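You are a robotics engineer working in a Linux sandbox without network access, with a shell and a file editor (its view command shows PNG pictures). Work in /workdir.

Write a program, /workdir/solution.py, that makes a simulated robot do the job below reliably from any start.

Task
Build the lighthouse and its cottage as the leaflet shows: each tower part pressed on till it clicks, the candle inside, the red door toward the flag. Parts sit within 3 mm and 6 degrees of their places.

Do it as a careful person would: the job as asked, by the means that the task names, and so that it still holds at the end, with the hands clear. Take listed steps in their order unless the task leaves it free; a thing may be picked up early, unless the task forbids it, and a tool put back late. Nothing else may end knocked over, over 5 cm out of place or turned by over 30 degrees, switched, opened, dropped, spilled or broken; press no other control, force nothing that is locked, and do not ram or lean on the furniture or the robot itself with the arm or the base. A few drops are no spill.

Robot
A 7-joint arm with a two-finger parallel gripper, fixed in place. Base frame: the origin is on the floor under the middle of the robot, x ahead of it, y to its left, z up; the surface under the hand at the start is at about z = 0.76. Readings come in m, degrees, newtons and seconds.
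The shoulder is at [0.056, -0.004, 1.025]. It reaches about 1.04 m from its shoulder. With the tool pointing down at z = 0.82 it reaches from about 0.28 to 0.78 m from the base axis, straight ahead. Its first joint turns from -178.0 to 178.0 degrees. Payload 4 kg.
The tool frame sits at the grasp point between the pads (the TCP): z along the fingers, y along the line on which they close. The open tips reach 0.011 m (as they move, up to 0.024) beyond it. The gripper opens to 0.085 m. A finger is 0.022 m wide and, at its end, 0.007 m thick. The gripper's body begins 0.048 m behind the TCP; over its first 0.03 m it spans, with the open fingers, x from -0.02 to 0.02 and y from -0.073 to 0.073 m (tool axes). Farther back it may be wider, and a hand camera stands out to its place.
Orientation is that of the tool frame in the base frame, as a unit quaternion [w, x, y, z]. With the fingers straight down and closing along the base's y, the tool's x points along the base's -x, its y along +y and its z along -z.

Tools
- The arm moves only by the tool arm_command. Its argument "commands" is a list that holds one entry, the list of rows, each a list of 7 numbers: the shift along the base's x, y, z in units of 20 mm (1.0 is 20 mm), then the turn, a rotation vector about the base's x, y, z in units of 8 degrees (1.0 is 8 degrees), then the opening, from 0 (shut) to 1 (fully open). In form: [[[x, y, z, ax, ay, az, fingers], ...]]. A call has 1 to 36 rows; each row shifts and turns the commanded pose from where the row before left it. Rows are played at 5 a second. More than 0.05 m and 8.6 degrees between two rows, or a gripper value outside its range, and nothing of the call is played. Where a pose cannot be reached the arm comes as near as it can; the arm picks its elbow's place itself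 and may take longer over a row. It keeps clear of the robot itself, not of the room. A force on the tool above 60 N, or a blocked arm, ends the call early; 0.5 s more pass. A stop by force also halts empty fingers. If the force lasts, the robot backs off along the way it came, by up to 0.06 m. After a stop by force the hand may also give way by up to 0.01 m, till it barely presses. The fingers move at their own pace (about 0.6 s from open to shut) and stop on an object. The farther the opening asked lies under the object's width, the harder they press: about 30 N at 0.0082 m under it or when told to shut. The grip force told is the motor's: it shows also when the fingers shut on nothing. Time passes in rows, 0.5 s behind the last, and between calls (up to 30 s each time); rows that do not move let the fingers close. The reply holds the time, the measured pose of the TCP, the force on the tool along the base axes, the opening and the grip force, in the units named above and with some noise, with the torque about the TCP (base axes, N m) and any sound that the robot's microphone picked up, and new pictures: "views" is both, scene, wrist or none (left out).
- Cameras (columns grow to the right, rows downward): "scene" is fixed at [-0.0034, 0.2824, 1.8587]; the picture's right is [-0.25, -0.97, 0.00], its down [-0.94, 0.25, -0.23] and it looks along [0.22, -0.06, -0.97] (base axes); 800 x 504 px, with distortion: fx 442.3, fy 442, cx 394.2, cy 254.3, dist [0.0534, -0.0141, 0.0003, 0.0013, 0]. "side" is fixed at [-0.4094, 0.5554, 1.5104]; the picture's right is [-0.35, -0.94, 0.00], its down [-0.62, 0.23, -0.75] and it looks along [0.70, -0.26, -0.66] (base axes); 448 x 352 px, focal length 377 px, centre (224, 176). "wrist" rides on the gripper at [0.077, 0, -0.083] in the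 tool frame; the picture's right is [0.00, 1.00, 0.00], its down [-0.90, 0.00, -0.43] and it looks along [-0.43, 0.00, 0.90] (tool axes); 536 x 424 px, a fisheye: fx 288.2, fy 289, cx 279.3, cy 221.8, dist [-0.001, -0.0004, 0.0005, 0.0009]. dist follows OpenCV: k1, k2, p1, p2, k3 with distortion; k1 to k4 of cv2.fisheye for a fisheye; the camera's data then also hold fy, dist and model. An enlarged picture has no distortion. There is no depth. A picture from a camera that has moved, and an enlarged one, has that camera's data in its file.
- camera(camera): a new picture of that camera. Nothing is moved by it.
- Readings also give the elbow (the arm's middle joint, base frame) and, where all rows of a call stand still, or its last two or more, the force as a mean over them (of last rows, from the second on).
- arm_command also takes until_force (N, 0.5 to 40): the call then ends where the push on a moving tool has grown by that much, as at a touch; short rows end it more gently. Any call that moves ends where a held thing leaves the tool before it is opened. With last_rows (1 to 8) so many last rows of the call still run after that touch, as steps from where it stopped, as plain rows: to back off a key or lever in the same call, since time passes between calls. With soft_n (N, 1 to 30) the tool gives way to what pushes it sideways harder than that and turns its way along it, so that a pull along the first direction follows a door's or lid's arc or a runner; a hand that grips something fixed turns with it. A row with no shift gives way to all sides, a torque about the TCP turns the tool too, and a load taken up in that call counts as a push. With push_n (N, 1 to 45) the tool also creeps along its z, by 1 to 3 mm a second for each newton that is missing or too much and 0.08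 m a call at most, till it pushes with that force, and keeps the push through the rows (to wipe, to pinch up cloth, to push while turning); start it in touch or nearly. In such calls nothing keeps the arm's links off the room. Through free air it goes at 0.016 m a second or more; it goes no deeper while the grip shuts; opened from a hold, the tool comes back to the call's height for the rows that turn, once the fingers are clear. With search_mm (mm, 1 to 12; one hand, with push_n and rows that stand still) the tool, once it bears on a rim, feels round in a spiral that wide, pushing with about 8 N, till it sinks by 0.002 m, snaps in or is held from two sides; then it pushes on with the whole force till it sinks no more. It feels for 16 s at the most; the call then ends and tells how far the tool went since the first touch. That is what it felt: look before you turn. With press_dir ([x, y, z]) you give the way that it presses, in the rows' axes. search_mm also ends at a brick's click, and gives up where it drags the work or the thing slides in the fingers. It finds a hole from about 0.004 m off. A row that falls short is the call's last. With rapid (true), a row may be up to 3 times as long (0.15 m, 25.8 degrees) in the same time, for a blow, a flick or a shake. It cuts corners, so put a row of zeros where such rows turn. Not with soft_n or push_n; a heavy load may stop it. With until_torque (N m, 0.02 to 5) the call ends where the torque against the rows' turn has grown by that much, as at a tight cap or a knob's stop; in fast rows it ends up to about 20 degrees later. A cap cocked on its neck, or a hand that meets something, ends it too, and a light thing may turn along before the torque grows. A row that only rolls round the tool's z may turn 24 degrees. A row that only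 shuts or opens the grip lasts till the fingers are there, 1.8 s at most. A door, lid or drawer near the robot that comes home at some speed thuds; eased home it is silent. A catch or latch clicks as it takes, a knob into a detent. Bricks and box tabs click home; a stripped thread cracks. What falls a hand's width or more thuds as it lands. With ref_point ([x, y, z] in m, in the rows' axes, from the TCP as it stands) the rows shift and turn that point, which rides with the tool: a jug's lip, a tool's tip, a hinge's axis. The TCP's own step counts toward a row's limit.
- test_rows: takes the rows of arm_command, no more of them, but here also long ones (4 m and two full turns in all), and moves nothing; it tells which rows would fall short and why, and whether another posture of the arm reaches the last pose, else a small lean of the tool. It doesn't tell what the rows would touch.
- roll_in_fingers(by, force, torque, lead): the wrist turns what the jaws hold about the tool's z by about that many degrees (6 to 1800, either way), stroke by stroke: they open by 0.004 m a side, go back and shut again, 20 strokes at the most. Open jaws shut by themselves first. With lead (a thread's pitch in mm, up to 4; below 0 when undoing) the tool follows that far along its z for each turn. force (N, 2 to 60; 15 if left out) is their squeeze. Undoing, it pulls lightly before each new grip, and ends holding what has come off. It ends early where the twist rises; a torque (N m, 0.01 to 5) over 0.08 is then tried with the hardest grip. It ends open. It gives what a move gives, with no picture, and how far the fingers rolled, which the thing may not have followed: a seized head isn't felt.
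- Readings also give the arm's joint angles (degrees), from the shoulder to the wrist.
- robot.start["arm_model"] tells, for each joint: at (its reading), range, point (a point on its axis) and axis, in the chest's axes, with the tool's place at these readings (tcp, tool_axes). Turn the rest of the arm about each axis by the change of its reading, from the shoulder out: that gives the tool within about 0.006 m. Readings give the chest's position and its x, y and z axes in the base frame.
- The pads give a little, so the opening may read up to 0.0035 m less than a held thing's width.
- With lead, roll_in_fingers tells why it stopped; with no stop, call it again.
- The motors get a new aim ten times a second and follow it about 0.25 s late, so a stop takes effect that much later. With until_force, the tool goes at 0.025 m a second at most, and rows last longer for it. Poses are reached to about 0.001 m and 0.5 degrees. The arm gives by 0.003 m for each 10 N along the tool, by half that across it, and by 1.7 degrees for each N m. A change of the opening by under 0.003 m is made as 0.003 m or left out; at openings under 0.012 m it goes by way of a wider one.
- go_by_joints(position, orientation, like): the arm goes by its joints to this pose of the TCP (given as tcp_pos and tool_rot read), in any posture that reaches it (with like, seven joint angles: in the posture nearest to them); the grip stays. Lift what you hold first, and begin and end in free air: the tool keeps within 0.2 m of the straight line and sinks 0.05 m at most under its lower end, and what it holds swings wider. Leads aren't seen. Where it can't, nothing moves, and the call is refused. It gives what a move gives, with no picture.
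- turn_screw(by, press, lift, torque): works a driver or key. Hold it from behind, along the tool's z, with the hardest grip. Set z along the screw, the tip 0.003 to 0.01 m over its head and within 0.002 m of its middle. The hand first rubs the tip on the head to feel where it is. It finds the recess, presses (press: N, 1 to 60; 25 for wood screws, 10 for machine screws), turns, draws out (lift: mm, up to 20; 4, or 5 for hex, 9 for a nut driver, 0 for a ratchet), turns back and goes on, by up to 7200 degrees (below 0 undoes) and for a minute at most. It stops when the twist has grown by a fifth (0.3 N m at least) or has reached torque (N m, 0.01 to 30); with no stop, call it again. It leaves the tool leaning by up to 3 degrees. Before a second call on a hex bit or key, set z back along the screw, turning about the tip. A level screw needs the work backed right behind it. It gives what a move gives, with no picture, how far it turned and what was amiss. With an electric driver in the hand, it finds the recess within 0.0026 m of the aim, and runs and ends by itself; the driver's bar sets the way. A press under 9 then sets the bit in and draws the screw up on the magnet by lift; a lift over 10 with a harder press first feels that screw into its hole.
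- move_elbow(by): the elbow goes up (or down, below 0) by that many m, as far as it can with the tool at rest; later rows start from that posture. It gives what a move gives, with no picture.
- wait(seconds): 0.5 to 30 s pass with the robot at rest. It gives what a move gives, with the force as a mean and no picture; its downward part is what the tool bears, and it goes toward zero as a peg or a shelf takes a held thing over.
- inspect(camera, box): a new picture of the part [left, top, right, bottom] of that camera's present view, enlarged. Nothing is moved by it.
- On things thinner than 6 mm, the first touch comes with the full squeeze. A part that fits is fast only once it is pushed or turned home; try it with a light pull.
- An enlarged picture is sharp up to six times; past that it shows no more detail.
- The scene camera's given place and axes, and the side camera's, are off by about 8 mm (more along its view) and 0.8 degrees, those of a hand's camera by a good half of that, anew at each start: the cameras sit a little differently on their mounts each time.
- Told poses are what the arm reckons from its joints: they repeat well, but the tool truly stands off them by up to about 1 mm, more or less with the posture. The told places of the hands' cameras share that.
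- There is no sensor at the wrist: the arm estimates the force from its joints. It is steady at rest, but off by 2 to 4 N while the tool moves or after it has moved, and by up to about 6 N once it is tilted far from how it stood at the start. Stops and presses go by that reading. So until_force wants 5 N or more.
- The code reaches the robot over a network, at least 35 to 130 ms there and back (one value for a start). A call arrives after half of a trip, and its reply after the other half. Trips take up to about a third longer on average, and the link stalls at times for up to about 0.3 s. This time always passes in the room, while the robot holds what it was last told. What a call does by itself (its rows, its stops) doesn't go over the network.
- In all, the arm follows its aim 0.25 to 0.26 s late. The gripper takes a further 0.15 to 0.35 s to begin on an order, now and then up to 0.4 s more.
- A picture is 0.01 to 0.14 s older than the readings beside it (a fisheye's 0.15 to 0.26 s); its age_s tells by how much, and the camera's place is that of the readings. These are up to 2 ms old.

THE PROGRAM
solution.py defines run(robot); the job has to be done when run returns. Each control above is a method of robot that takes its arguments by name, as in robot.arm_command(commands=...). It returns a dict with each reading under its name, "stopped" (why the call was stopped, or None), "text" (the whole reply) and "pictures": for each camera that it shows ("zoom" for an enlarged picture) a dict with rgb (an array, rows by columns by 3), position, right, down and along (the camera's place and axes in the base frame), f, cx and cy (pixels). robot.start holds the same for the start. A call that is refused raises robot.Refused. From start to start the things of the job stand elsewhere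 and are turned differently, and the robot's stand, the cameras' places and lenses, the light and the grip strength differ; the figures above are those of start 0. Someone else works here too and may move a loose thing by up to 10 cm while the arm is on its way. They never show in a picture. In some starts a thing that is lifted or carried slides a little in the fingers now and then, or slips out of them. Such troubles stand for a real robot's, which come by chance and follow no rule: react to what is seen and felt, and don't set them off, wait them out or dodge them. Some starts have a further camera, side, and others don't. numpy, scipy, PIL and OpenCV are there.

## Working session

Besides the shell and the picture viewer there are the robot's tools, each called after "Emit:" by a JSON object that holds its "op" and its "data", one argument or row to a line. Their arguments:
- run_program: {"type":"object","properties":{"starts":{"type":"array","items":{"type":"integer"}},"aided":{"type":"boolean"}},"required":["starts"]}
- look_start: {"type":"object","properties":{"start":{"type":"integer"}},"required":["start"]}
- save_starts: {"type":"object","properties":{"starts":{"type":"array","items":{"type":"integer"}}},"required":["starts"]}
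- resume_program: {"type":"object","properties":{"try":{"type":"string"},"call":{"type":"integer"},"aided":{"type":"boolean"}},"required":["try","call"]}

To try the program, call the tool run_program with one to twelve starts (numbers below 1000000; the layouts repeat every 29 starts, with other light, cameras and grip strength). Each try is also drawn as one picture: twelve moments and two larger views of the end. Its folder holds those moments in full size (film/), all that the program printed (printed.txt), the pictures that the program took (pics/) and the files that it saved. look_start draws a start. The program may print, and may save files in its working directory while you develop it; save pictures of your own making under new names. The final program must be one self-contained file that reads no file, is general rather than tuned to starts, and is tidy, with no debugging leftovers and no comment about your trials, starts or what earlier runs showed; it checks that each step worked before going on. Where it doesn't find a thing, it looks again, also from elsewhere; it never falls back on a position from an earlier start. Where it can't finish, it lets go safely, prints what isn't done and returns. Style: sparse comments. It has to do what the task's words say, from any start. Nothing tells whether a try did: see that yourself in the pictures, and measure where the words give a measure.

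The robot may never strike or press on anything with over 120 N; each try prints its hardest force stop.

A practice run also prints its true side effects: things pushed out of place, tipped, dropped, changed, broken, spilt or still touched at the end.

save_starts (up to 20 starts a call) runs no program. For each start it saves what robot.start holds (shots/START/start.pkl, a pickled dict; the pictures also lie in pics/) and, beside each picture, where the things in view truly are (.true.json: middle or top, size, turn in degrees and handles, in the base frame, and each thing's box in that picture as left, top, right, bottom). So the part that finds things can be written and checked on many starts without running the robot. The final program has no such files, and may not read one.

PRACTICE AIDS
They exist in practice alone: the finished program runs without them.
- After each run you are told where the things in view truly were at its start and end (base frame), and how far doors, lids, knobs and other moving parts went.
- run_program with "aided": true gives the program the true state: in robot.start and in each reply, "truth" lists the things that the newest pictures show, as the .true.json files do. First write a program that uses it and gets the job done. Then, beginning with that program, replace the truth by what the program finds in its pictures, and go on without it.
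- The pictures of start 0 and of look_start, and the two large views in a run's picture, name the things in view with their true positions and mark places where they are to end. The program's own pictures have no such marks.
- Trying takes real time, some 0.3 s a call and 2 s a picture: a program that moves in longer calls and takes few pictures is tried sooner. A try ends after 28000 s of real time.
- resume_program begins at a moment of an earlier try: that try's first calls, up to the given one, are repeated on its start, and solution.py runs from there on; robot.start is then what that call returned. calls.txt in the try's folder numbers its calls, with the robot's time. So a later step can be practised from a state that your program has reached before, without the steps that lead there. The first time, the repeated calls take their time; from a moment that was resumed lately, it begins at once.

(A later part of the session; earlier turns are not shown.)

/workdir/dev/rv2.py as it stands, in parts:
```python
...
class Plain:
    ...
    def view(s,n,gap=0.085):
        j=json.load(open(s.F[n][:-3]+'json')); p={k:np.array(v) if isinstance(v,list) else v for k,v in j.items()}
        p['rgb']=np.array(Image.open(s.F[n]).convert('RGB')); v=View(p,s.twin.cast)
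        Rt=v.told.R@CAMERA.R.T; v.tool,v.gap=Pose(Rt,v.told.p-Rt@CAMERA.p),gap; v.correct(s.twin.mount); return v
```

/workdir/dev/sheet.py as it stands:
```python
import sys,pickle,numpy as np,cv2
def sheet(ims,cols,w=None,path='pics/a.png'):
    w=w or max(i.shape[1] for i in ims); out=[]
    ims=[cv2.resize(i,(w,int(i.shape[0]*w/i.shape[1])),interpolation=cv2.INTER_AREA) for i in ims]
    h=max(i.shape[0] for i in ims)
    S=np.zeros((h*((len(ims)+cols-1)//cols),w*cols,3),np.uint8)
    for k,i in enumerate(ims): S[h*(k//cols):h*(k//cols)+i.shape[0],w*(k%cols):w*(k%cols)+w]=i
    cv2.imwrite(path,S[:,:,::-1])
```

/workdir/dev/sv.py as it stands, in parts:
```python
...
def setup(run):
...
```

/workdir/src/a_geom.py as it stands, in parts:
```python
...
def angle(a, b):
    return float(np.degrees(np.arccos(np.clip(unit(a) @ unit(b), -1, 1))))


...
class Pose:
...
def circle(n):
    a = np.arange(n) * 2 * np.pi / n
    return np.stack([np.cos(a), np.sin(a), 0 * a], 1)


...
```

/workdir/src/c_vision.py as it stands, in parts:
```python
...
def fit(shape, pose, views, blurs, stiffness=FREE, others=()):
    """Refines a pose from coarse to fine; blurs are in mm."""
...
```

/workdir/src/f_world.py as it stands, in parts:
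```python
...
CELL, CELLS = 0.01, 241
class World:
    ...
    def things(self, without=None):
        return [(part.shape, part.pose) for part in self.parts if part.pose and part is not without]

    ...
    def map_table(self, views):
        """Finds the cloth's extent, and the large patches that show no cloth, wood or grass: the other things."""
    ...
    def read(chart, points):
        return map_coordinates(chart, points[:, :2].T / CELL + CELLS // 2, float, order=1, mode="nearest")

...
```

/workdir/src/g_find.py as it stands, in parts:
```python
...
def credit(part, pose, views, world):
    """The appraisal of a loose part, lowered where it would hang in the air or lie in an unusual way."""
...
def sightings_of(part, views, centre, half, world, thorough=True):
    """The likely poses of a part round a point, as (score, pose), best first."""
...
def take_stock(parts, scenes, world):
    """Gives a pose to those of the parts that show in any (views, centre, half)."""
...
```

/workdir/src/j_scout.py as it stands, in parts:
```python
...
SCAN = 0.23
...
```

View /workdir/runs/059_start2154/film.png

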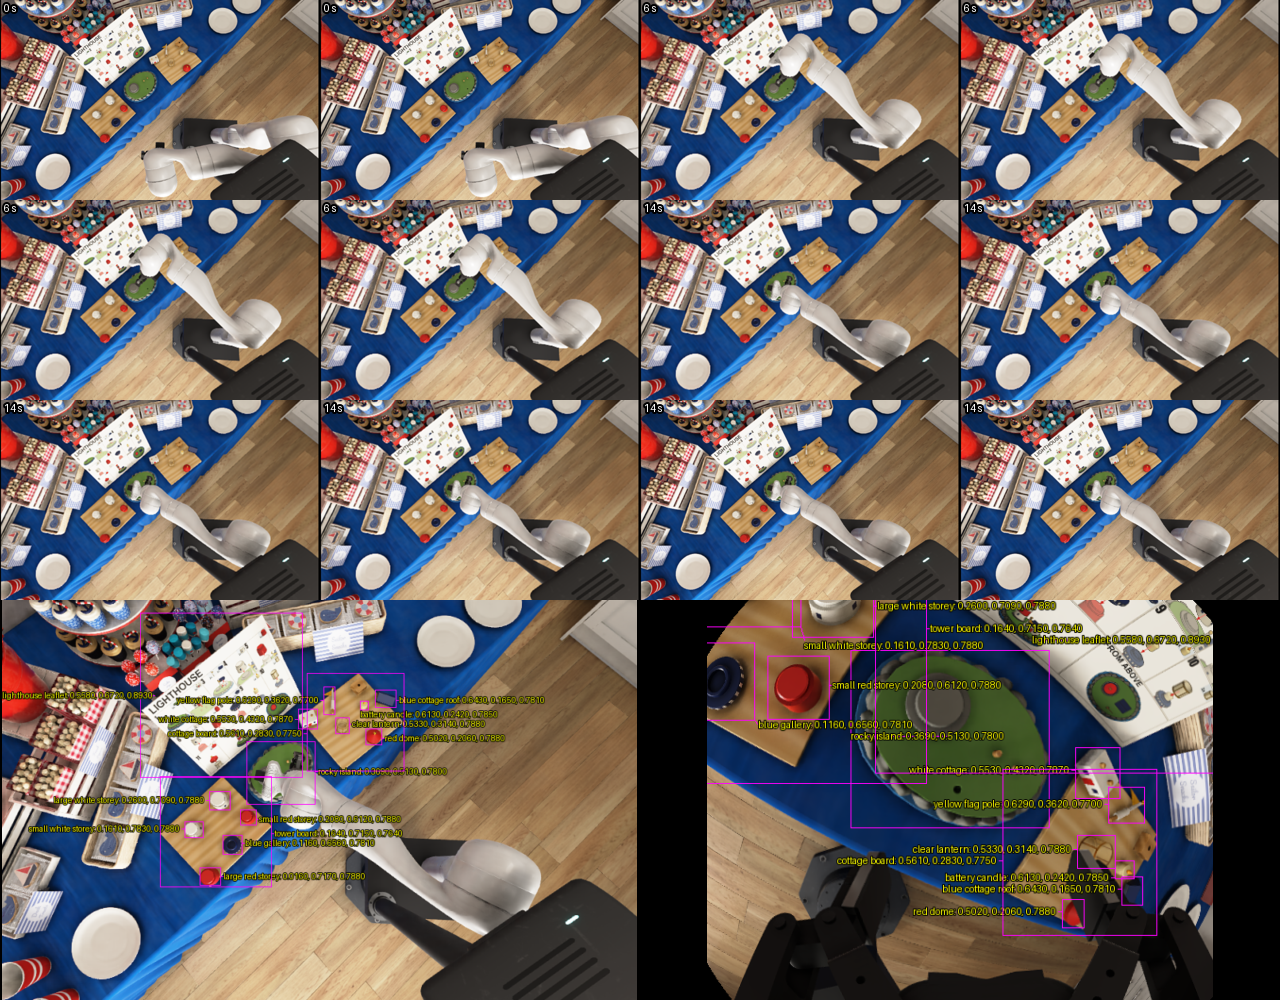

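```bash
cd /workdir && cat dev/v2.py; grep -n inspect runs/059_start2002/calls.txt | awk '{print $1}' | cut -d: -f1 | tr '\n' ' '; python3 dev/v2.py 4 400 059_start2002 178 215
```

```text
import sys,glob; sys.path.insert(0,'/workdir/dev')
from sheet import *
from PIL import Image
import numpy as np
r='/workdir/runs/'+sys.argv[3]; files=sorted(glob.glob(r+'/pics/*_zoom.png'),key=lambda f:int(f.split('/')[-1].split('_')[0]))
calls=[int(l.split()[0]) for l in open(r+'/calls.txt') if 'inspect' in l]
F=dict(zip(calls,files)); lo,hi=int(sys.argv[4]),int(sys.argv[5])
ns=[n for n in calls if lo<=n<=hi]; print(ns)
sheet([np.array(Image.open(F[n]).convert('RGB')) for n in ns],int(sys.argv[1]),int(sys.argv[2]))
1 2 5 6 9 12 15 18 21 24 27 30 33 36 39 42 45 48 51 54 84 87 90 118 121 124 152 155 158 166 181 184 187 190 193 196 199 202 205 208 211 214 217 220 223 232 233 246 249 252 261 262 265 280 283 286 291 293 299 302 [181, 184, 187, 190, 193, 196, 199, 202, 205, 208, 211, 214]
```

View /workdir/pics/a.png

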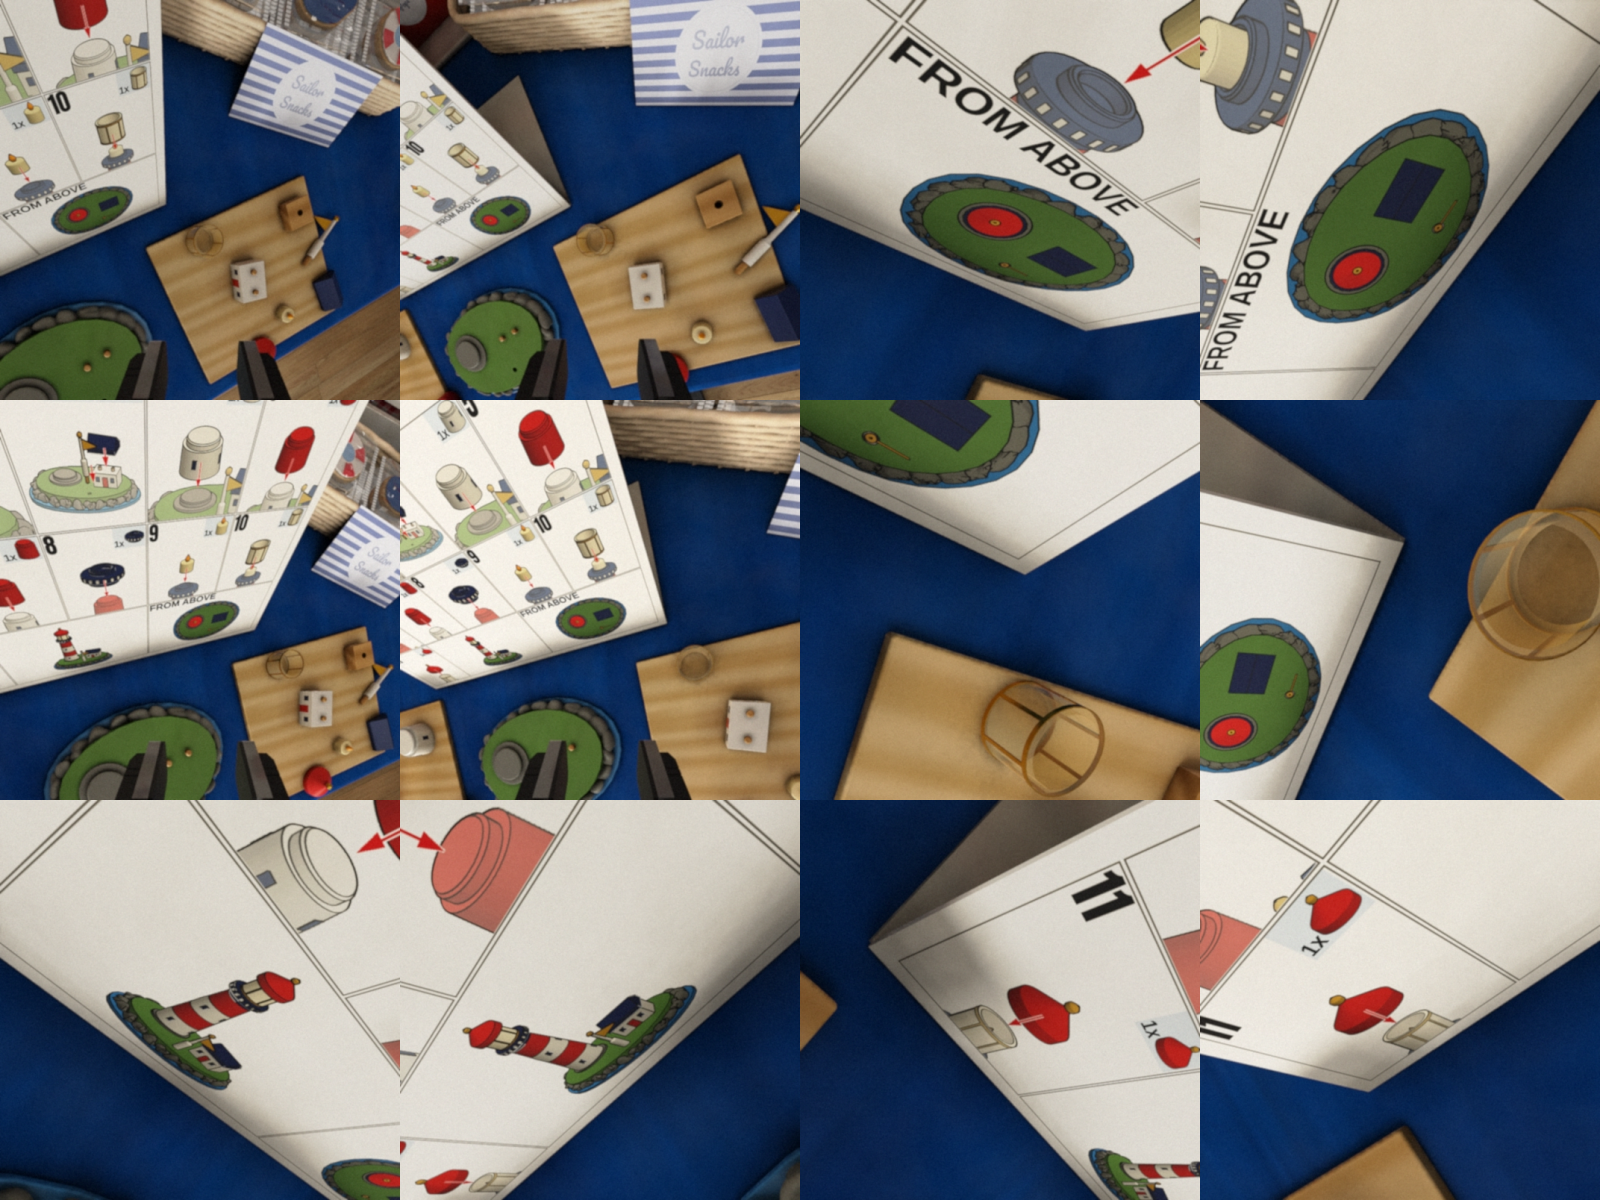

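```bash
cd /workdir && cat src/f_world.py src/c_vision.py; cat dev/replay.py dev/sv.py; grep -n -i "lantern" src/b_parts.py
```

```text
# ---------------------------------------------------------------- the table

CELL, CELLS = 0.01, 241


class World:
    """What is known of the table and the things on it."""

    def __init__(self):
        self.table, self.parts = 0.76, kit()
        self.island, self.holder, self.boards, self.littered = None, None, [], []
        self.places = grid(Z * self.table, CELL * (CELLS // 2 + 0.1), CELL)
        self.cloth, self.bare = np.zeros((2, CELLS * CELLS), bool)
        self.top, self.clutter = np.ones((CELLS, CELLS), np.uint8), np.ones((CELLS, CELLS))

    def ground(self):
        bodies = [(BOARD, board) for board in self.boards] + [(HOLDER, self.holder)]
        return [body for body in bodies + [(SHORE, self.island), (ISLAND, self.island)] if body[1]]

    def things(self, without=None):
        return [(part.shape, part.pose) for part in self.parts if part.pose and part is not without]

    def bodies(self, without=None):
        return self.ground() + self.things(without)

    def assembly(self):
        """The island with the parts that are in place."""
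        return Group([(ISLAND, Pose())] + [(part.shape, part.seat) for part in self.parts if part.placed])

    def move_island(self, pose):
        self.island = Pose(turn(Z, heading(pose.R[:, 0])), pose.p)
        for part in self.parts:
            if part.placed:
                part.pose = self.island @ part.seat

    def misfit(self, part):
        """How far a part is from its seat: sideways, in height, in tilt and in turn."""
        pose = (self.island @ part.seat).inv() @ part.pose
        yaw = wrap(heading(pose.R[:, 0]), part.period) if part.period else 0
        shift = pose.p + (pose.R[:, 2] - Z) * part.shape.middle[2]
        return np.linalg.norm(shift[:2]), shift[2], angle(pose.R[:, 2], Z), abs(yaw)

    def at_seat(self, part):
        return np.linalg.norm(part.pose.p - self.island(part.seat.p)) < 0.02 and angle(part.pose.R[:, 2], Z) < 30

    def in_tower(self, part):
        return part.at == TOWER_AT and self.at_seat(part)

    def floor(self, points):
        """The likely height of the ground under each point."""
        on_island = SHORE.distance(self.island.into(points) * [1, 1, 0] - Z * MM) < 0
        return self.table + np.where(on_island, GRASS, 0.7 * BOARD_TOP)

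    def map_table(self, views):
        """Finds the cloth's extent, and the large patches that show no cloth, wood or grass: the other things."""
        places = self.places
        for view in views:
            cloth, wood, grass = (view.tint(hue, places) > 0.6 for hue in ("cloth", "wood", "grass"))
            seen = cloth | wood | grass
            seen[seen] = ~view.covered(places[seen])
            self.cloth, self.bare = self.cloth | (seen & cloth), self.bare | seen
        self.bare |= self.room(places + Z * 0.006, self.ground(), 0.005) < 0.004
        cloth, strange = (cv2.medianBlur(m.reshape(CELLS, CELLS).astype(np.uint8), 3) for m in (self.cloth, ~self.bare))
        self.top = cv2.fillConvexPoly(0 * cloth, cv2.convexHull(cv2.findNonZero(cloth)), 1)
        middle = places[self.top.ravel() > 0].mean(0)
        in_front = (places - middle) @ unit(level(middle)) < 0
        strange &= self.top | ~in_front.reshape(CELLS, CELLS)
        large = cv2.morphologyEx(strange, cv2.MORPH_OPEN, np.ones((7, 7)))
        for _ in range(3):
            large = strange & cv2.dilate(large, np.ones((3, 3)))
        outside, inside = (cv2.distanceTransform(m, cv2.DIST_L2, 5) for m in (1 - large, large))
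        self.clutter = np.minimum(outside - inside + large - 0.5, CELLS) * CELL

    @staticmethod
    def read(chart, points):
        return map_coordinates(chart, points[:, :2].T / CELL + CELLS // 2, float, order=1, mode="nearest")

    def clear_of_clutter(self, points):
        """How far each point is from the other things on the table, which are low or lean back."""
        height = points[:, 2] - self.table
        return np.maximum(self.read(self.clutter, points) + 0.5 * np.maximum(height - 0.08, 0), height - 0.3)

    def open_table(self, points):
        near_top = cv2.dilate(self.top, np.ones((3, 3)))
        return (self.read(near_top, points) > 0.5) & (self.read(self.clutter, points) > -0.02)

    def room(self, points, bodies, reach=0.05, table=True):
        """How far each point is from the bodies and the table, up to reach."""
        room = np.minimum(points[:, 2] - self.table, reach) if table else np.full(len(points), reach)
        for shape, pose in bodies:
            near = np.linalg.norm(points - pose(shape.middle), axis=1) < shape.radius + reach
            if near.any():
                room[near] = np.minimum(room[near], shape.distance(pose.into(points[near])))
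        return room


# ---------------------------------------------------------------- seeing

# log(red / green), log(blue / green) and how far a shade may stray from them
HUES = {"grass": (-0.25, -0.69, 0.26), "cloth": (-1.1, 0.67, 0.55), "wood": (0.21, -0.45, 0.2),
        "white": (0.03, -0.08, 0.15), "cream": (0.1, -0.3, 0.18), "red": (1.3, -0.15, 0.65),
        "navy": (-0.1, 0.45, 0.3), "yellow": (0.27, -1.3, 0.55)}
BINS = 8


def percent(shares):
    return np.rint(100 * shares).astype(np.int8)


class View:
    """An undistorted picture with the place of its camera and, for the hand camera, of the tool."""

    def __init__(self, picture, cast=0.0):
        self.rgb, self.cast = picture["rgb"], cast
        self.size = np.array(self.rgb.shape[1::-1])
        self.f, self.centre = picture["f"], np.array([picture["cx"], picture["cy"]])
        self.told = Pose(np.stack([picture[k] for k in ("right", "down", "along")], 1), picture["position"])
        self.pose, self.tool, self.gap = self.told, None, None
        lab = cv2.GaussianBlur(cv2.cvtColor(self.rgb.astype(np.float32) / 255, cv2.COLOR_RGB2Lab), (0, 0), 0.9)
        self.gx, self.gy = cv2.Sobel(lab, -1, 1, 0, scale=1 / 8), cv2.Sobel(lab, -1, 0, 1, scale=1 / 8)
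        self.noise = float(np.median(np.sqrt((self.gx ** 2 + self.gy ** 2).sum(2))))

    def hues(self):
        logs = np.log(cv2.GaussianBlur(self.rgb.astype(np.float32), (0, 0), 1) + 8)
        return logs[..., ::2] - logs[..., 1:2]

    def cast_by(self, colour, points):
        """How far the camera's hues are off, going by points of a known colour."""
        return np.median(self.hues()[self.pixels(points[~self.covered(points)])], 0) - HUES[colour][:2]

    def tints(self):
        """How well each pixel suits each colour, in per cent and in the order of HUES."""
        red, blue = (self.hues() - np.float32(self.cast)).transpose(2, 0, 1)
        return np.stack([percent(np.exp(-(((red - u) ** 2 + (blue - v) ** 2) / spread ** 2) ** 2))
                         for u, v, spread in HUES.values()])

    def strokes(self):
        """The strength of edges at each pixel, in per cent, by their direction."""
        xx, xy, yy = ((a * b).sum(2) for a, b in ((self.gx, self.gx), (self.gx, self.gy), (self.gy, self.gy)))
        across = [np.sqrt(np.abs(xx * c * c + 2 * xy * c * s + yy * s * s))
                  for c, s, _ in circle(2 * BINS)[:BINS].tolist()]
        return np.stack([percent(self.strength(across[i], across[i - BINS // 2])) for i in range(BINS)])

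    def layers(self, reach):
        """Strokes spread over reach pixels, then the tints; the picture's rim stands for what is unseen."""
        disc = cv2.getStructuringElement(cv2.MORPH_ELLIPSE, (2 * int(0.6 * reach + 0.5) + 1,) * 2)
        spread = [cv2.GaussianBlur(cv2.dilate(s / np.float32(100), disc), (0, 0), 0.5 * reach) for s in self.strokes]
        common = 0.5 * sum(spread) / BINS
        layers = np.stack([*(percent(s - common) for s in spread), *self.tints])
        layers[:, [0, -1]] = layers[:, :, [0, -1]] = 20
        return layers

    def pixels(self, points):
        """Rows and columns, kept inside the picture."""
        uv = np.clip(self.project(points) + 0.5, 0, self.size - 1).astype(int)
        return uv[..., 1], uv[..., 0]

    def tint(self, colour, points):
        return self.tints[list(HUES).index(colour)][self.pixels(points)] / 100 * self.holds(self.project(points))

    def correct(self, mount):
        self.pose = self.tool @ mount @ self.tool.inv() @ self.told

    def project(self, points):
        q = self.pose.into(points)
        return q[..., :2] / np.maximum(q[..., 2:], 1e-3) * self.f + self.centre

    def holds(self, uv, margin=3):
        return ((uv > margin) & (uv < self.size - 1 - margin)).all(-1)

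    def scale(self, point):
        """Pixels to a metre at that point."""
        return self.f / np.linalg.norm(point - self.pose.p)

    def covered(self, points, others=()):
        hidden = ~self.holds(self.project(points))
        bodies = list(others) + ([(hand(self.gap), self.tool)] if self.tool else [])
        for shape, pose in bodies:
            hidden |= shape.hides(pose.into(points), pose.into(self.pose.p), -0.3 * MM)
        return hidden

    def contrast(self, uv, normals):
        """How steeply the colour changes across and along each line."""
        where = uv.astype(np.float32)
        gx, gy = (cv2.remap(g, where, None, cv2.INTER_LINEAR) for g in (self.gx, self.gy))
        nx, ny = normals[..., :1], normals[..., 1:]
        return np.linalg.norm(gx * nx + gy * ny, axis=-1), np.linalg.norm(gy * nx - gx * ny, axis=-1)

    def strength(self, across, lengthwise):
        net = np.maximum(across - 2 * lengthwise - 1.5 * self.noise, 0)
        return net / (net + 2)

    def edges_near(self, uv, normals, reach):
        steps = np.arange(-reach - 1, reach + 2)
        across, lengthwise = self.contrast(uv[:, None] + steps[:, None] * normals[:, None], normals[:, None])
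        before, here, after = across[:, :-2], across[:, 1:-1], across[:, 2:]
        fine = 0.5 * (before - after) / np.minimum(before - 2 * here + after, -1e-6)
        peak = (here > before) & (here >= after)
        return steps[1:-1] + fine.clip(-0.5, 0.5), self.strength(here, lengthwise[:, 1:-1]) * peak


@functools.lru_cache(maxsize=None)
def some(count, most):
    return np.random.default_rng(0).permutation(count)[:most]


def facing_edges(shape, pose, view, most=None):
    """The edge points on the camera's side of a shape, with their normals in the picture."""
    eye = pose.into(view.pose.p)
    points, tangents = shape.edges(eye)
    if most:
        points, tangents = (a[some(len(a), most)] for a in (points, tangents))
    seen = ~shape.hides(points, eye)
    points, tangents = pose(points[seen]), tangents[seen] @ pose.R.T
    return points, unit(view.project(points + 1e-4 * tangents) - view.project(points))[:, ::-1] * [1, -1]


def facing_skin(shape, pose, view, most):
    """The coloured points on the camera's side of a shape, with their places in HUES."""
    painted = np.flatnonzero(shape.colours != "")
    painted = painted[some(len(painted), most)]
    painted = painted[~shape.hides(shape.skin[painted], pose.into(view.pose.p))]
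    return pose(shape.skin[painted]), np.array([list(HUES).index(c) for c in shape.colours[painted]], int)


def in_sight(shape, pose, view, others=()):
    """The share of a shape's near side that the view shows."""
    points = facing_edges(shape, pose, view, 200)[0]
    return float(np.mean(~view.covered(points, others))) if len(points) else 0.0


def trace(shape, pose, view, others=()):
    """The edge points of a shape that the view should show, with their pixels and normals."""
    points, normals = facing_edges(shape, pose, view)
    seen = ~view.covered(points, others)
    return points[seen], view.project(points[seen]), normals[seen]


class Match:
    """The picture's edges near those of a placed shape, and how they shift as the shape moves."""

    def __init__(self, shape, pose, view, blur, others=()):
        self.view = view
        self.points, uv, normals = trace(shape, pose, view, others)
        self.blur = max(0.8, blur * view.scale(pose.p))
        self.offsets = self.strengths = np.zeros((0, 1))
        if len(uv):
            self.offsets, self.strengths = view.edges_near(uv, normals, int(3 * self.blur) + 1)
        q = view.pose.into(self.points)
        self.pull = np.c_[normals, -(normals * q[:, :2]).sum(1) / q[:, 2]] * view.f / q[:, 2:] @ view.pose.R.T

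    def jacobian(self, about):
        return np.c_[np.cross(self.points - about, self.pull), self.pull]

    def pair(self, moved=0.0):
        """For each point the offset of its likely edge, and the trust in it."""
        near = self.strengths * np.exp(-0.5 * ((self.offsets - np.reshape(moved, (-1, 1))) / self.blur) ** 2)
        total = near.sum(1)
        return (near * self.offsets).sum(1) / (total + 1e-9), total / (total + 0.1)


def solve(matches, jacobians, stiffness, offset):
    """The step that lays the shapes' edges on the pictures' edges, held back by a prior."""
    step = np.zeros(len(offset))
    for _ in range(4):
        H, b = np.diag(stiffness), -stiffness * offset
        for match, J in zip(matches, jacobians):
            aim, trust = match.pair(J @ step)
            weighted = J.T * trust * 0.2 / match.blur ** 2
            H, b = H + weighted @ J, b + weighted @ aim
        step = np.linalg.solve(H, b)
    return step


def stiffness_of(tilt, yaw, shift, rise):
    return 1 / np.array([*np.radians([tilt, tilt, yaw]), shift * MM, shift * MM, rise * MM]) ** 2


FREE = stiffness_of(15, 15, 10, 10)
FLAT = stiffness_of(0.01, 10, 10, 1)


def fit(shape, pose, views, blurs, stiffness=FREE, others=()):
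    """Refines a pose from coarse to fine; blurs are in mm."""
    start = pose
    for blur in blurs:
        about = pose(shape.middle)
        matches = [Match(shape, pose, view, blur * MM, others) for view in views]
        offset = np.r_[rotvec(pose.R @ start.R.T), about - start(shape.middle)]
        step = solve(matches, [m.jacobian(about) for m in matches], stiffness, offset)
        pose = pose.turned(spin(step[:3]), about).shifted(step[3:])
    return pose


def edge_score(shape, pose, views, others=(), blur=0.6):
    trust = np.concatenate([Match(shape, pose, view, blur * MM, others).pair()[1] for view in views])
    return float(trust.sum() / (len(trust) + 5))


def colour_score(shape, pose, views, others=()):
    suits = []
    for view in views:
        points, hues = facing_skin(shape, pose, view, 400)
        suits += list(view.tints[(hues, *view.pixels(points))][~view.covered(points, others)] / 100)
    return float(np.mean(suits)) if suits else 1.0


def standing(shape, R):
    """The pose with that turn whose lowest point is at height 0 and whose axis has its middle over the origin."""
    return Pose(R, -level(R[:, 2] * shape.middle[2]) - Z * (shape.skin @ R[2]).min())


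def search(shape, turns, places, views, reach, tile=0.07):
    """Tries a shape standing in every turn at every place.
    Gives (score, pose), best first: one for each turn and tile of the table."""
    if not len(places):
        return []
    layers = [view.layers(reach * view.scale(places.mean(0))) for view in views]
    stands = [standing(shape, R) for R in turns]
    tiles = np.unique(np.round((places - places.mean(0))[:, :2] / tile), axis=0, return_inverse=True)[1].ravel()
    found = []
    for group in (places[tiles == i] for i in range(tiles.max() + 1)):
        centre = group.mean(0)
        for stand in stands if len(group) > 4 else ():
            pose, scores = stand.shifted(centre), 0
            for view, layer in zip(views, layers):
                points, normals = facing_edges(shape, pose, view, 130)
                bins = np.round(np.arctan2(normals[:, 1], normals[:, 0]) * BINS / np.pi).astype(int) % BINS
                skin, hues = facing_skin(shape, pose, view, 60)
                weights = np.r_[np.full(len(bins), 1 / (len(bins) + 3)), np.full(len(hues), 0.5 / (len(hues) + 1))]
                rows, columns = view.pixels(np.vstack([points, skin]) + (group - centre)[:, None])
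                scores = scores + layer[np.r_[bins, BINS + hues], rows, columns] @ weights / 100
            found.append((scores.max() / len(views), stand.shifted(group[scores.argmax()])))
    return sorted(found, key=lambda f: -f[0])


def grid(centre, half, step):
    steps = np.arange(-int(half / step), int(half / step) + 1) * step
    return centre + np.stack(np.meshgrid(steps, steps, [0.0], indexing="ij"), -1).reshape(-1, 3)
# feeds a run's pictures, in order, to the real Scout
exec(open('/workdir/dev/rv.py').read())
class FakeArm:
    def __init__(s,run):
        r='/workdir/runs/'+run
        files=sorted(glob.glob(r+'/pics/*_zoom.png'),key=lambda f:int(f.split('/')[-1].split('_')[0]))
        s.Q=list(zip([int(l.split()[0]) for l in open(r+'/calls.txt') if 'inspect' in l],files)); s.mount=Pose(); s.cast=np.zeros(2); s.gap=.085
    def pic(s):
        s.n,f=s.Q.pop(0); j=json.load(open(f[:-3]+'json')); p={k:np.array(v) if isinstance(v,list) else v for k,v in j.items()}
        p['rgb']=np.array(Image.open(f).convert('RGB')); return p
    def look(s,*a):
        v=View(s.pic(),s.cast); Rt=v.told.R@CAMERA.R.T; v.tool,v.gap=Pose(Rt,v.told.p-Rt@CAMERA.p),s.gap; v.correct(s.mount); return v
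    look_wide=look
    def skip(s,n):
        while s.Q[0][0]<n: s.Q.pop(0)
def start(run):
    a=FakeArm(run); w=World(); sc=Scout(None,a,w); sc.visit=lambda *x:True
    sc.overviews=lambda:iter([View(a.pic())])
    return a,w,sc
exec(open('/workdir/dev/rv.py').read())
def setup(run):
    R=Run(run); ns=sorted(R.L); S=[n for n in ns[:20] if 'survey' in R.L[n]['who'] and 'views_of' in R.L[n]['who']]
    W=[n for n in ns[:20] if n<S[0] and 'look_wide' in R.L[n]['who']][-1]
    T=R.truth(S[-1]); i=T['rocky island']; w=World(); w.move_island(Pose(turn(Z,i['yaw']),[*i['centre'][:2],.79]))
    if not np.any(R.cast): R.cast=np.median([R.view(n).cast_by('grass',w.island(LAWN)) for n in ns[:12] if 'gauge' in R.L[n]['who']],0)
    sc=Scout(None,None,w); w.map_table([R.view(W)]); scenes=[]
    for a,b in zip(S[::2],S[1::2]):
        V=[R.view(a),R.view(b)]
        c=min([T[k] for k in T if k.endswith('board')],key=lambda t:np.linalg.norm(V[0].project(np.array([t['centre']]))[0]-V[0].size/2))
        p=np.array([*c['centre'][:2],.76]); sc.note_board(V,p,.02,[c['yaw'],c['yaw']+90]); w.map_table(V); scenes.append((V,p,SCAN))
    return R,T,w,scenes
if __name__=='__main__' and len(sys.argv)>1:
  for run,name in zip(sys.argv[1::2],sys.argv[2::2]):
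    R,T,w,scenes=setup(run); p=[p for p in w.parts if p.name==name][0]; t=T[NAMES.get(name,name)]; c=np.array(t['centre'])
    take_stock([q for q in w.parts if q is not p and not q.shape.clear],scenes,w)
    print(run,t,'open',w.open_table(c[None]),w.read(w.clutter,c[None])*1e3)
    for th in (False,True):
        for sc in scenes:
            print(th,*['%.2f d%.0f cl%.0f t%.0f |'%(s,1e3*np.linalg.norm(q(p.shape.middle)-c),1e3*w.read(w.clutter,q(p.shape.skin)).mean(),angle(q.R[:,2],Z)) for s,q in sightings_of(p,*sc,w,th)[:5]])
65:def lantern_shape():
147:        Part("lantern", lantern_shape(), "", TOWER_AT, 150, 7, [(42, 8, 38, around)], [(0, 0), (90, 0)],
```

```bash
cd /workdir && cat dev/rv.py; sed -n 55,80p src/b_parts.py; sed -n 105,160p src/b_parts.py; python3 dev/sv.py 059_start2002 lantern 058_start2002 lantern 057_start2002 lantern
```

```text
# offline views of a spy run
import sys,glob,json,pickle,time
import numpy as np
from PIL import Image
exec(''.join(open(f).read() for f in sorted(glob.glob('/workdir/src/*.py'))))
np.set_printoptions(precision=1,suppress=True,linewidth=200)
NAMES={'cottage':'white cottage','flag':'yellow flag pole','roof':'blue cottage roof','gallery':'blue gallery','candle':'battery candle','lantern':'clear lantern','dome':'red dome'}
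class Run:
    def __init__(s,run):
        r='/workdir/runs/'+run; P=pickle.load(open(r+'/log.pkl','rb')); s.mount=Pose(*P['mount']); s.cast=P.get('cast',0.)
        files=sorted(glob.glob(r+'/pics/*_zoom.png'),key=lambda f:int(f.split('/')[-1].split('_')[0]))
        s.L={o['n']:dict(o,file=f) for o,f in zip(P['log'],files)}
    def view(s,n):
        o=s.L[n]; p=dict(o['pic'],rgb=np.array(Image.open(o['file']).convert('RGB'))); v=View(p,s.cast if o['kw']['camera']=='wrist' else 0.)
        if o['kw']['camera']=='wrist':
            t=Pose(*o['told']); v.tool,v.gap=Pose(t.R,v.told.p-t.R@CAMERA.p),o['gap']; v.correct(s.mount)
        return v
    def truth(s,n):
        T={}
        for k in sorted(s.L):
            if k<=n: T.update({t['name']:t for t in s.L[k]['truth'] or []})
        return T
    def world(s,n,placed=()):
        w=World(); T=s.truth(n); i=T['rocky island']
        for p in w.parts: p.placed=p.name in placed
        w.move_island(Pose(turn(Z,i['yaw']),[*i['centre'][:2],.79]))
        w.boards=[Pose(turn(Z,T[k]['yaw']),[*T[k]['centre'][:2],.769]) for k in T if k.endswith('board')]
        w.map_table([s.view(k) for k in s.L if k<=n and any(f in s.L[k]['who'] for f in('survey','scan')) and 'gauge' not in s.L[k]['who']][1:])
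        return w
def gallery_shape():
    shape = Shape().lathe([(21, 0), (29, 9.2), (29, 17.4), (17.1, 17.4), (17.1, 24)], "navy", rings=[0, 1, 2, 4])
    return shape.ring(16, 25.2).ring(12.5, 24).ring(17, 0)


def candle_shape():
    shape = Shape(1).lathe([(12.1, 0), (12.1, 19.4)], "cream", rings=[1]).ring(12.15, 0.7)
    return shape.lathe([(2, 19.4), (4.5, 25), (1.1, 33)], "yellow", rings=[1])


def lantern_shape():
    return Shape(clear=True).lathe([(20.9, 0), (20.9, 38.4)]).ring(20.9, 3.1).ring(20.9, 35).ring(17.7, 38.4)


def dome_shape():
    shape = Shape().lathe([(25.7, 0), (25.7, 11), (3.3, 28)], "red", rings=[0, 1]).ring(21.3, 0)
    return shape.lathe([(3, 28), (4.8, 31.3), (4.8, 34.8), (1, 38.3)], rings=[1, 2])


ISLAND, SHORE = island_shape(), shore_shape()
LAWN = box(range(-10, 71, 5), range(-35, 36, 5), [0]) * MM
BOARD = Shape(10).block(box([-137, 137], [-122, 122], [-40, 0]))
BOARD_ON_CLOTH = board_on_cloth()
HOLDER = Shape().block(box([-20, 20], [-20, 20], [0, 22])).ring(4.4, 22)


        self.last_at, self.pose = self.pose.p, None

    def upended(self, pose):
        return pose.turned(turn(pose.R[:, 0], 180), pose(self.shape.middle))

    def look(self, R):
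        """Numbers that are the same for turns that give the same outline."""
        across = np.outer(R[:, 0], R[:, 0]).ravel() if self.stands else R[:, 0]
        return np.r_[R[:, 2], across * (not self.round)]

    def turns(self, thorough):
        """The ways in which it may lie on the table, also leaning on an edge."""
        yaws = [turn(Z, yaw) for yaw in np.linspace(0, 360, 2 * int(350 * self.shape.radius) + 2, endpoint=False)]
        turns = [yaw @ rest for rest in (self.rests if thorough else self.usual) for yaw in yaws]
        if self.stands and (thorough or self.round):
            turns += [turn(axis, 20) @ yaw for axis in circle(8) for yaw in yaws]
        return [turns[i] for i in thinned(np.array([self.look(R) for R in turns]), 0.013)]


def kit():
    """The parts in the leaflet's order."""
    around, finely = range(0, 360, 15), range(0, 360, 5)
    door = box([-3, 0, 3], [-20.1], [5, 9, 13]) * MM
    parts = [
        Part("cottage", cottage_shape(), "white", COTTAGE_AT, 0, 9.5, [(40, 0, 30, (0, 180)), (56, 0, 30, (90, 270))],
             [(0, 0), (90, 0), (0, 90), (165, 0)], 360, door),
        Part("flag", flag_shape(), "white", FLAG_AT, -16.6, 16.6,
             [(13, 17, 47, finely), (6.4, 52, 66, finely), (7.6, 1, 16, finely), (9.6, 90, 98, finely)],
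             [(side * about_x, about_y) for about_x, about_y in ((90, 10), (112, 10), (68, 10), (90, -30), (90, -70))
              for side in (1, -1)], 360),
        Part("roof", roof_shape(), "navy", COTTAGE_AT, 30, 7, [(60.4, 0, 20, (90, 270)), (44, 0, 8.4, (0, 180))],
             [(0, 0), (142, 0), (90, 0), (0, 90)], 180)]
    for i, name in enumerate(("large white storey", "large red storey", "small white storey", "small red storey")):
        r, colour = 29 - 2 * i, name.split()[1]
        pane = box([r - 0.9], [-2, 0, 2], [14, 16.5, 19]) * MM
        windows = np.vstack([pane @ turn(Z, yaw) for yaw in range(0, 360, 90)]) if colour == "white" else None
        parts.append(Part(name, storey_shape(r, colour), colour, TOWER_AT, 4 + 32 * i, 7, [(2 * r - 2, 6, 32, around)],
                          [(0, 0), (93.6, 0), (180, 0)], 90 if colour == "white" else 0, windows, 0))
    return parts + [
        Part("gallery", gallery_shape(), "navy", TOWER_AT, 132, 7, [(58, 9, 18, around)],
             [(0, 0), (180, 0), (90, 0), (45, 0), (150, 0)], press_gap=22),
        Part("candle", candle_shape(), "cream", TOWER_AT, 150, 7, [(24, 0, 19, around)], [(0, 0), (90, 0)]),
        Part("lantern", lantern_shape(), "", TOWER_AT, 150, 7, [(42, 8, 38, around)], [(0, 0), (90, 0)],
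             press_gap=31, reversible=True),
        Part("dome", dome_shape(), "red", TOWER_AT, 181, 7, [(51.4, 0, 11, around)],
             [(0, 0), (133, 0), (90, 0)], press_gap=0)]


# ---------------------------------------------------------------- the hand (mm, tool frame)

OPEN = 0.085
CAMERA = Pose([[0, -0.9026, -0.4305], [1, 0, 0], [0, -0.4305, 0.9026]], (0.077, 0, -0.083))


def tip_reach(gap):
    """How far the finger tips stand beyond the TCP at this opening."""
059_start2002 {'name': 'clear lantern', 'centre': [0.717, 0.287, 0.788], 'size': [0.042, 0.042, 0.038], 'yaw': 13.0, 'tilt': 0, 'foot_top_z': [0.769, 0.807]} open [ True] [110.6]
False 0.34 d4 cl108 t7 | 0.34 d4 cl108 t7 | 0.34 d4 cl108 t7 | 0.33 d5 cl108 t12 | 0.25 d279 cl153 t17 |
False 0.21 d583 cl-16 t25 | 0.19 d346 cl149 t35 | 0.17 d598 cl-23 t21 | 0.16 d662 cl-11 t24 | 0.14 d465 cl227 t33 |
True 0.34 d4 cl108 t7 | 0.24 d257 cl318 t98 | 0.23 d247 cl333 t97 | 0.22 d237 cl324 t98 | 0.21 d118 cl152 t92 |
True 0.28 d288 cl103 t83 | 0.25 d434 cl-10 t89 | 0.24 d345 cl134 t99 | 0.23 d456 cl84 t90 | 0.21 d343 cl132 t81 |
058_start2002 {'name': 'clear lantern', 'centre': [0.717, 0.287, 0.788], 'size': [0.042, 0.042, 0.038], 'yaw': 13.0, 'tilt': 0, 'foot_top_z': [0.769, 0.807]} open [ True] [114.5]
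False 0.36 d4 cl113 t6 | 0.36 d4 cl113 t6 | 0.36 d4 cl113 t6 | 0.32 d5 cl112 t13 | 0.22 d265 cl144 t22 |
False 0.23 d465 cl227 t32 | 0.19 d346 cl149 t34 | 0.17 d661 cl-9 t21 | 0.17 d583 cl-15 t21 | 0.17 d599 cl-23 t21 |
False 0.33 d463 cl233 t24 | 0.25 d395 cl174 t21 | 0.22 d436 cl176 t34 | 0.18 d428 cl177 t15 | 0.15 d439 cl186 t15 |
False 0.56 d2 cl113 t0 | 0.56 d2 cl113 t0 | 0.56 d2 cl113 t0 | 0.56 d2 cl113 t0 | 0.56 d2 cl113 t0 |
True 0.36 d4 cl113 t6 | 0.24 d257 cl319 t97 | 0.24 d160 cl68 t92 | 0.21 d237 cl336 t98 | 0.21 d187 cl129 t85 |
True 0.25 d403 cl203 t87 | 0.25 d345 cl134 t99 | 0.24 d434 cl-11 t89 | 0.23 d456 cl84 t89 | 0.20 d342 cl132 t81 |
True 0.33 d437 cl186 t102 | 0.31 d675 cl250 t90 | 0.31 d707 cl248 t73 | 0.27 d436 cl178 t118 | 0.18 d693 cl262 t107 |
True 0.56 d2 cl113 t0 | 0.56 d2 cl113 t0 | 0.56 d2 cl113 t0 | 0.56 d2 cl113 t0 | 0.56 d2 cl113 t0 |
057_start2002 {'name': 'clear lantern', 'centre': [0.717, 0.287, 0.788], 'size': [0.042, 0.042, 0.038], 'yaw': 13.0, 'tilt': 0, 'foot_top_z': [0.769, 0.807]} open [ True] [110.6]
False 0.35 d4 cl108 t6 | 0.35 d4 cl108 t6 | 0.35 d4 cl108 t6 | 0.32 d5 cl108 t12 | 0.23 d14 cl97 t32 |
False 0.20 d347 cl150 t35 | 0.19 d658 cl-8 t23 | 0.18 d598 cl-23 t21 | 0.18 d584 cl-16 t20 | 0.16 d593 cl-23 t25 |
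True 0.35 d4 cl108 t6 | 0.25 d257 cl319 t97 | 0.22 d138 cl83 t84 | 0.21 d237 cl324 t98 | 0.21 d117 cl152 t92 |
True 0.25 d345 cl134 t99 | 0.23 d456 cl85 t90 | 0.22 d442 cl-20 t88 | 0.20 d343 cl132 t81 | 0.20 d457 cl54 t90 |
```

```bash
cd /workdir && cat > dev/x10.py <<'E'
exec(open('/workdir/dev/sv.py').read().split("if __name__")[0])
R,T,w,scenes=setup('059_start2002'); p=w.parts[9]; c=np.array(T['clear lantern']['centre'])
take_stock([q for q in w.parts if q is not p],scenes,w)
show=lambda L:print(*['%.2f d%.0f cl%.0f t%.0f z%.0f|'%(s,1e3*np.linalg.norm(q(p.shape.middle)-c),1e3*w.read(w.clutter,q(p.shape.skin)).mean(),angle(q.R[:,2],Z),1e3*(q(p.shape.skin)[:,2].min()-.76)) for s,q in L[:6]])
for (a,b),ctr in (((181,184),[.722,.289,.769]),((193,196),[.685,.42,.769])):
    V=[R.view(a),R.view(b)]; w.map_table(V)
    for th in (False,True): show(sightings_of(p,V,np.array(ctr),SCAN,w,th))
    tp=fit(p.shape,Pose(np.eye(3),[*c[:2],.769]),V,(1,.7,.5),others=w.things(p)); show([(credit(p,tp,V,w),tp)])
import cv2
im=np.dstack([w.top*80,(w.clutter<0)*160,w.bare.reshape(CELLS,CELLS)*160]).astype(np.uint8)
for t in T.values(): cv2.circle(im,(int(t['centre'][1]/CELL+120),int(t['centre'][0]/CELL+120)),1,(255,255,255),-1)
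cv2.imwrite('pics/a.png',cv2.resize(im[::-1,::-1][0:140,0:160],None,fx=6,fy=6,interpolation=0))
E
python3 dev/x10.py
```

```text
0.27 d266 cl347 t22 z3| 0.27 d172 cl30 t4 z3| 0.25 d3 cl108 t3 z10| 0.22 d264 cl338 t27 z7| 0.22 d268 cl344 t3 z11| 0.17 d131 cl23 t21 z12|
0.36 d145 cl31 t97 z2| 0.35 d148 cl33 t83 z5| 0.27 d172 cl30 t4 z3| 0.24 d171 cl30 t88 z1| 0.24 d159 cl38 t90 z2| 0.23 d69 cl45 t87 z-1|
0.24 d2 cl110 t3 z10|
0.27 d4 cl111 t2 z9| 0.25 d197 cl-11 t17 z-4| 0.22 d165 cl33 t25 z1| 0.20 d141 cl37 t18 z5| 0.20 d125 cl28 t19 z7| 0.19 d423 cl-14 t15 z-9|
0.33 d290 cl-24 t96 z-2| 0.27 d60 cl60 t97 z6| 0.27 d84 cl58 t88 z5| 0.25 d52 cl64 t97 z5| 0.20 d297 cl9 t92 z9| 0.17 d158 cl40 t90 z-10|
0.27 d2 cl115 t4 z6|
```

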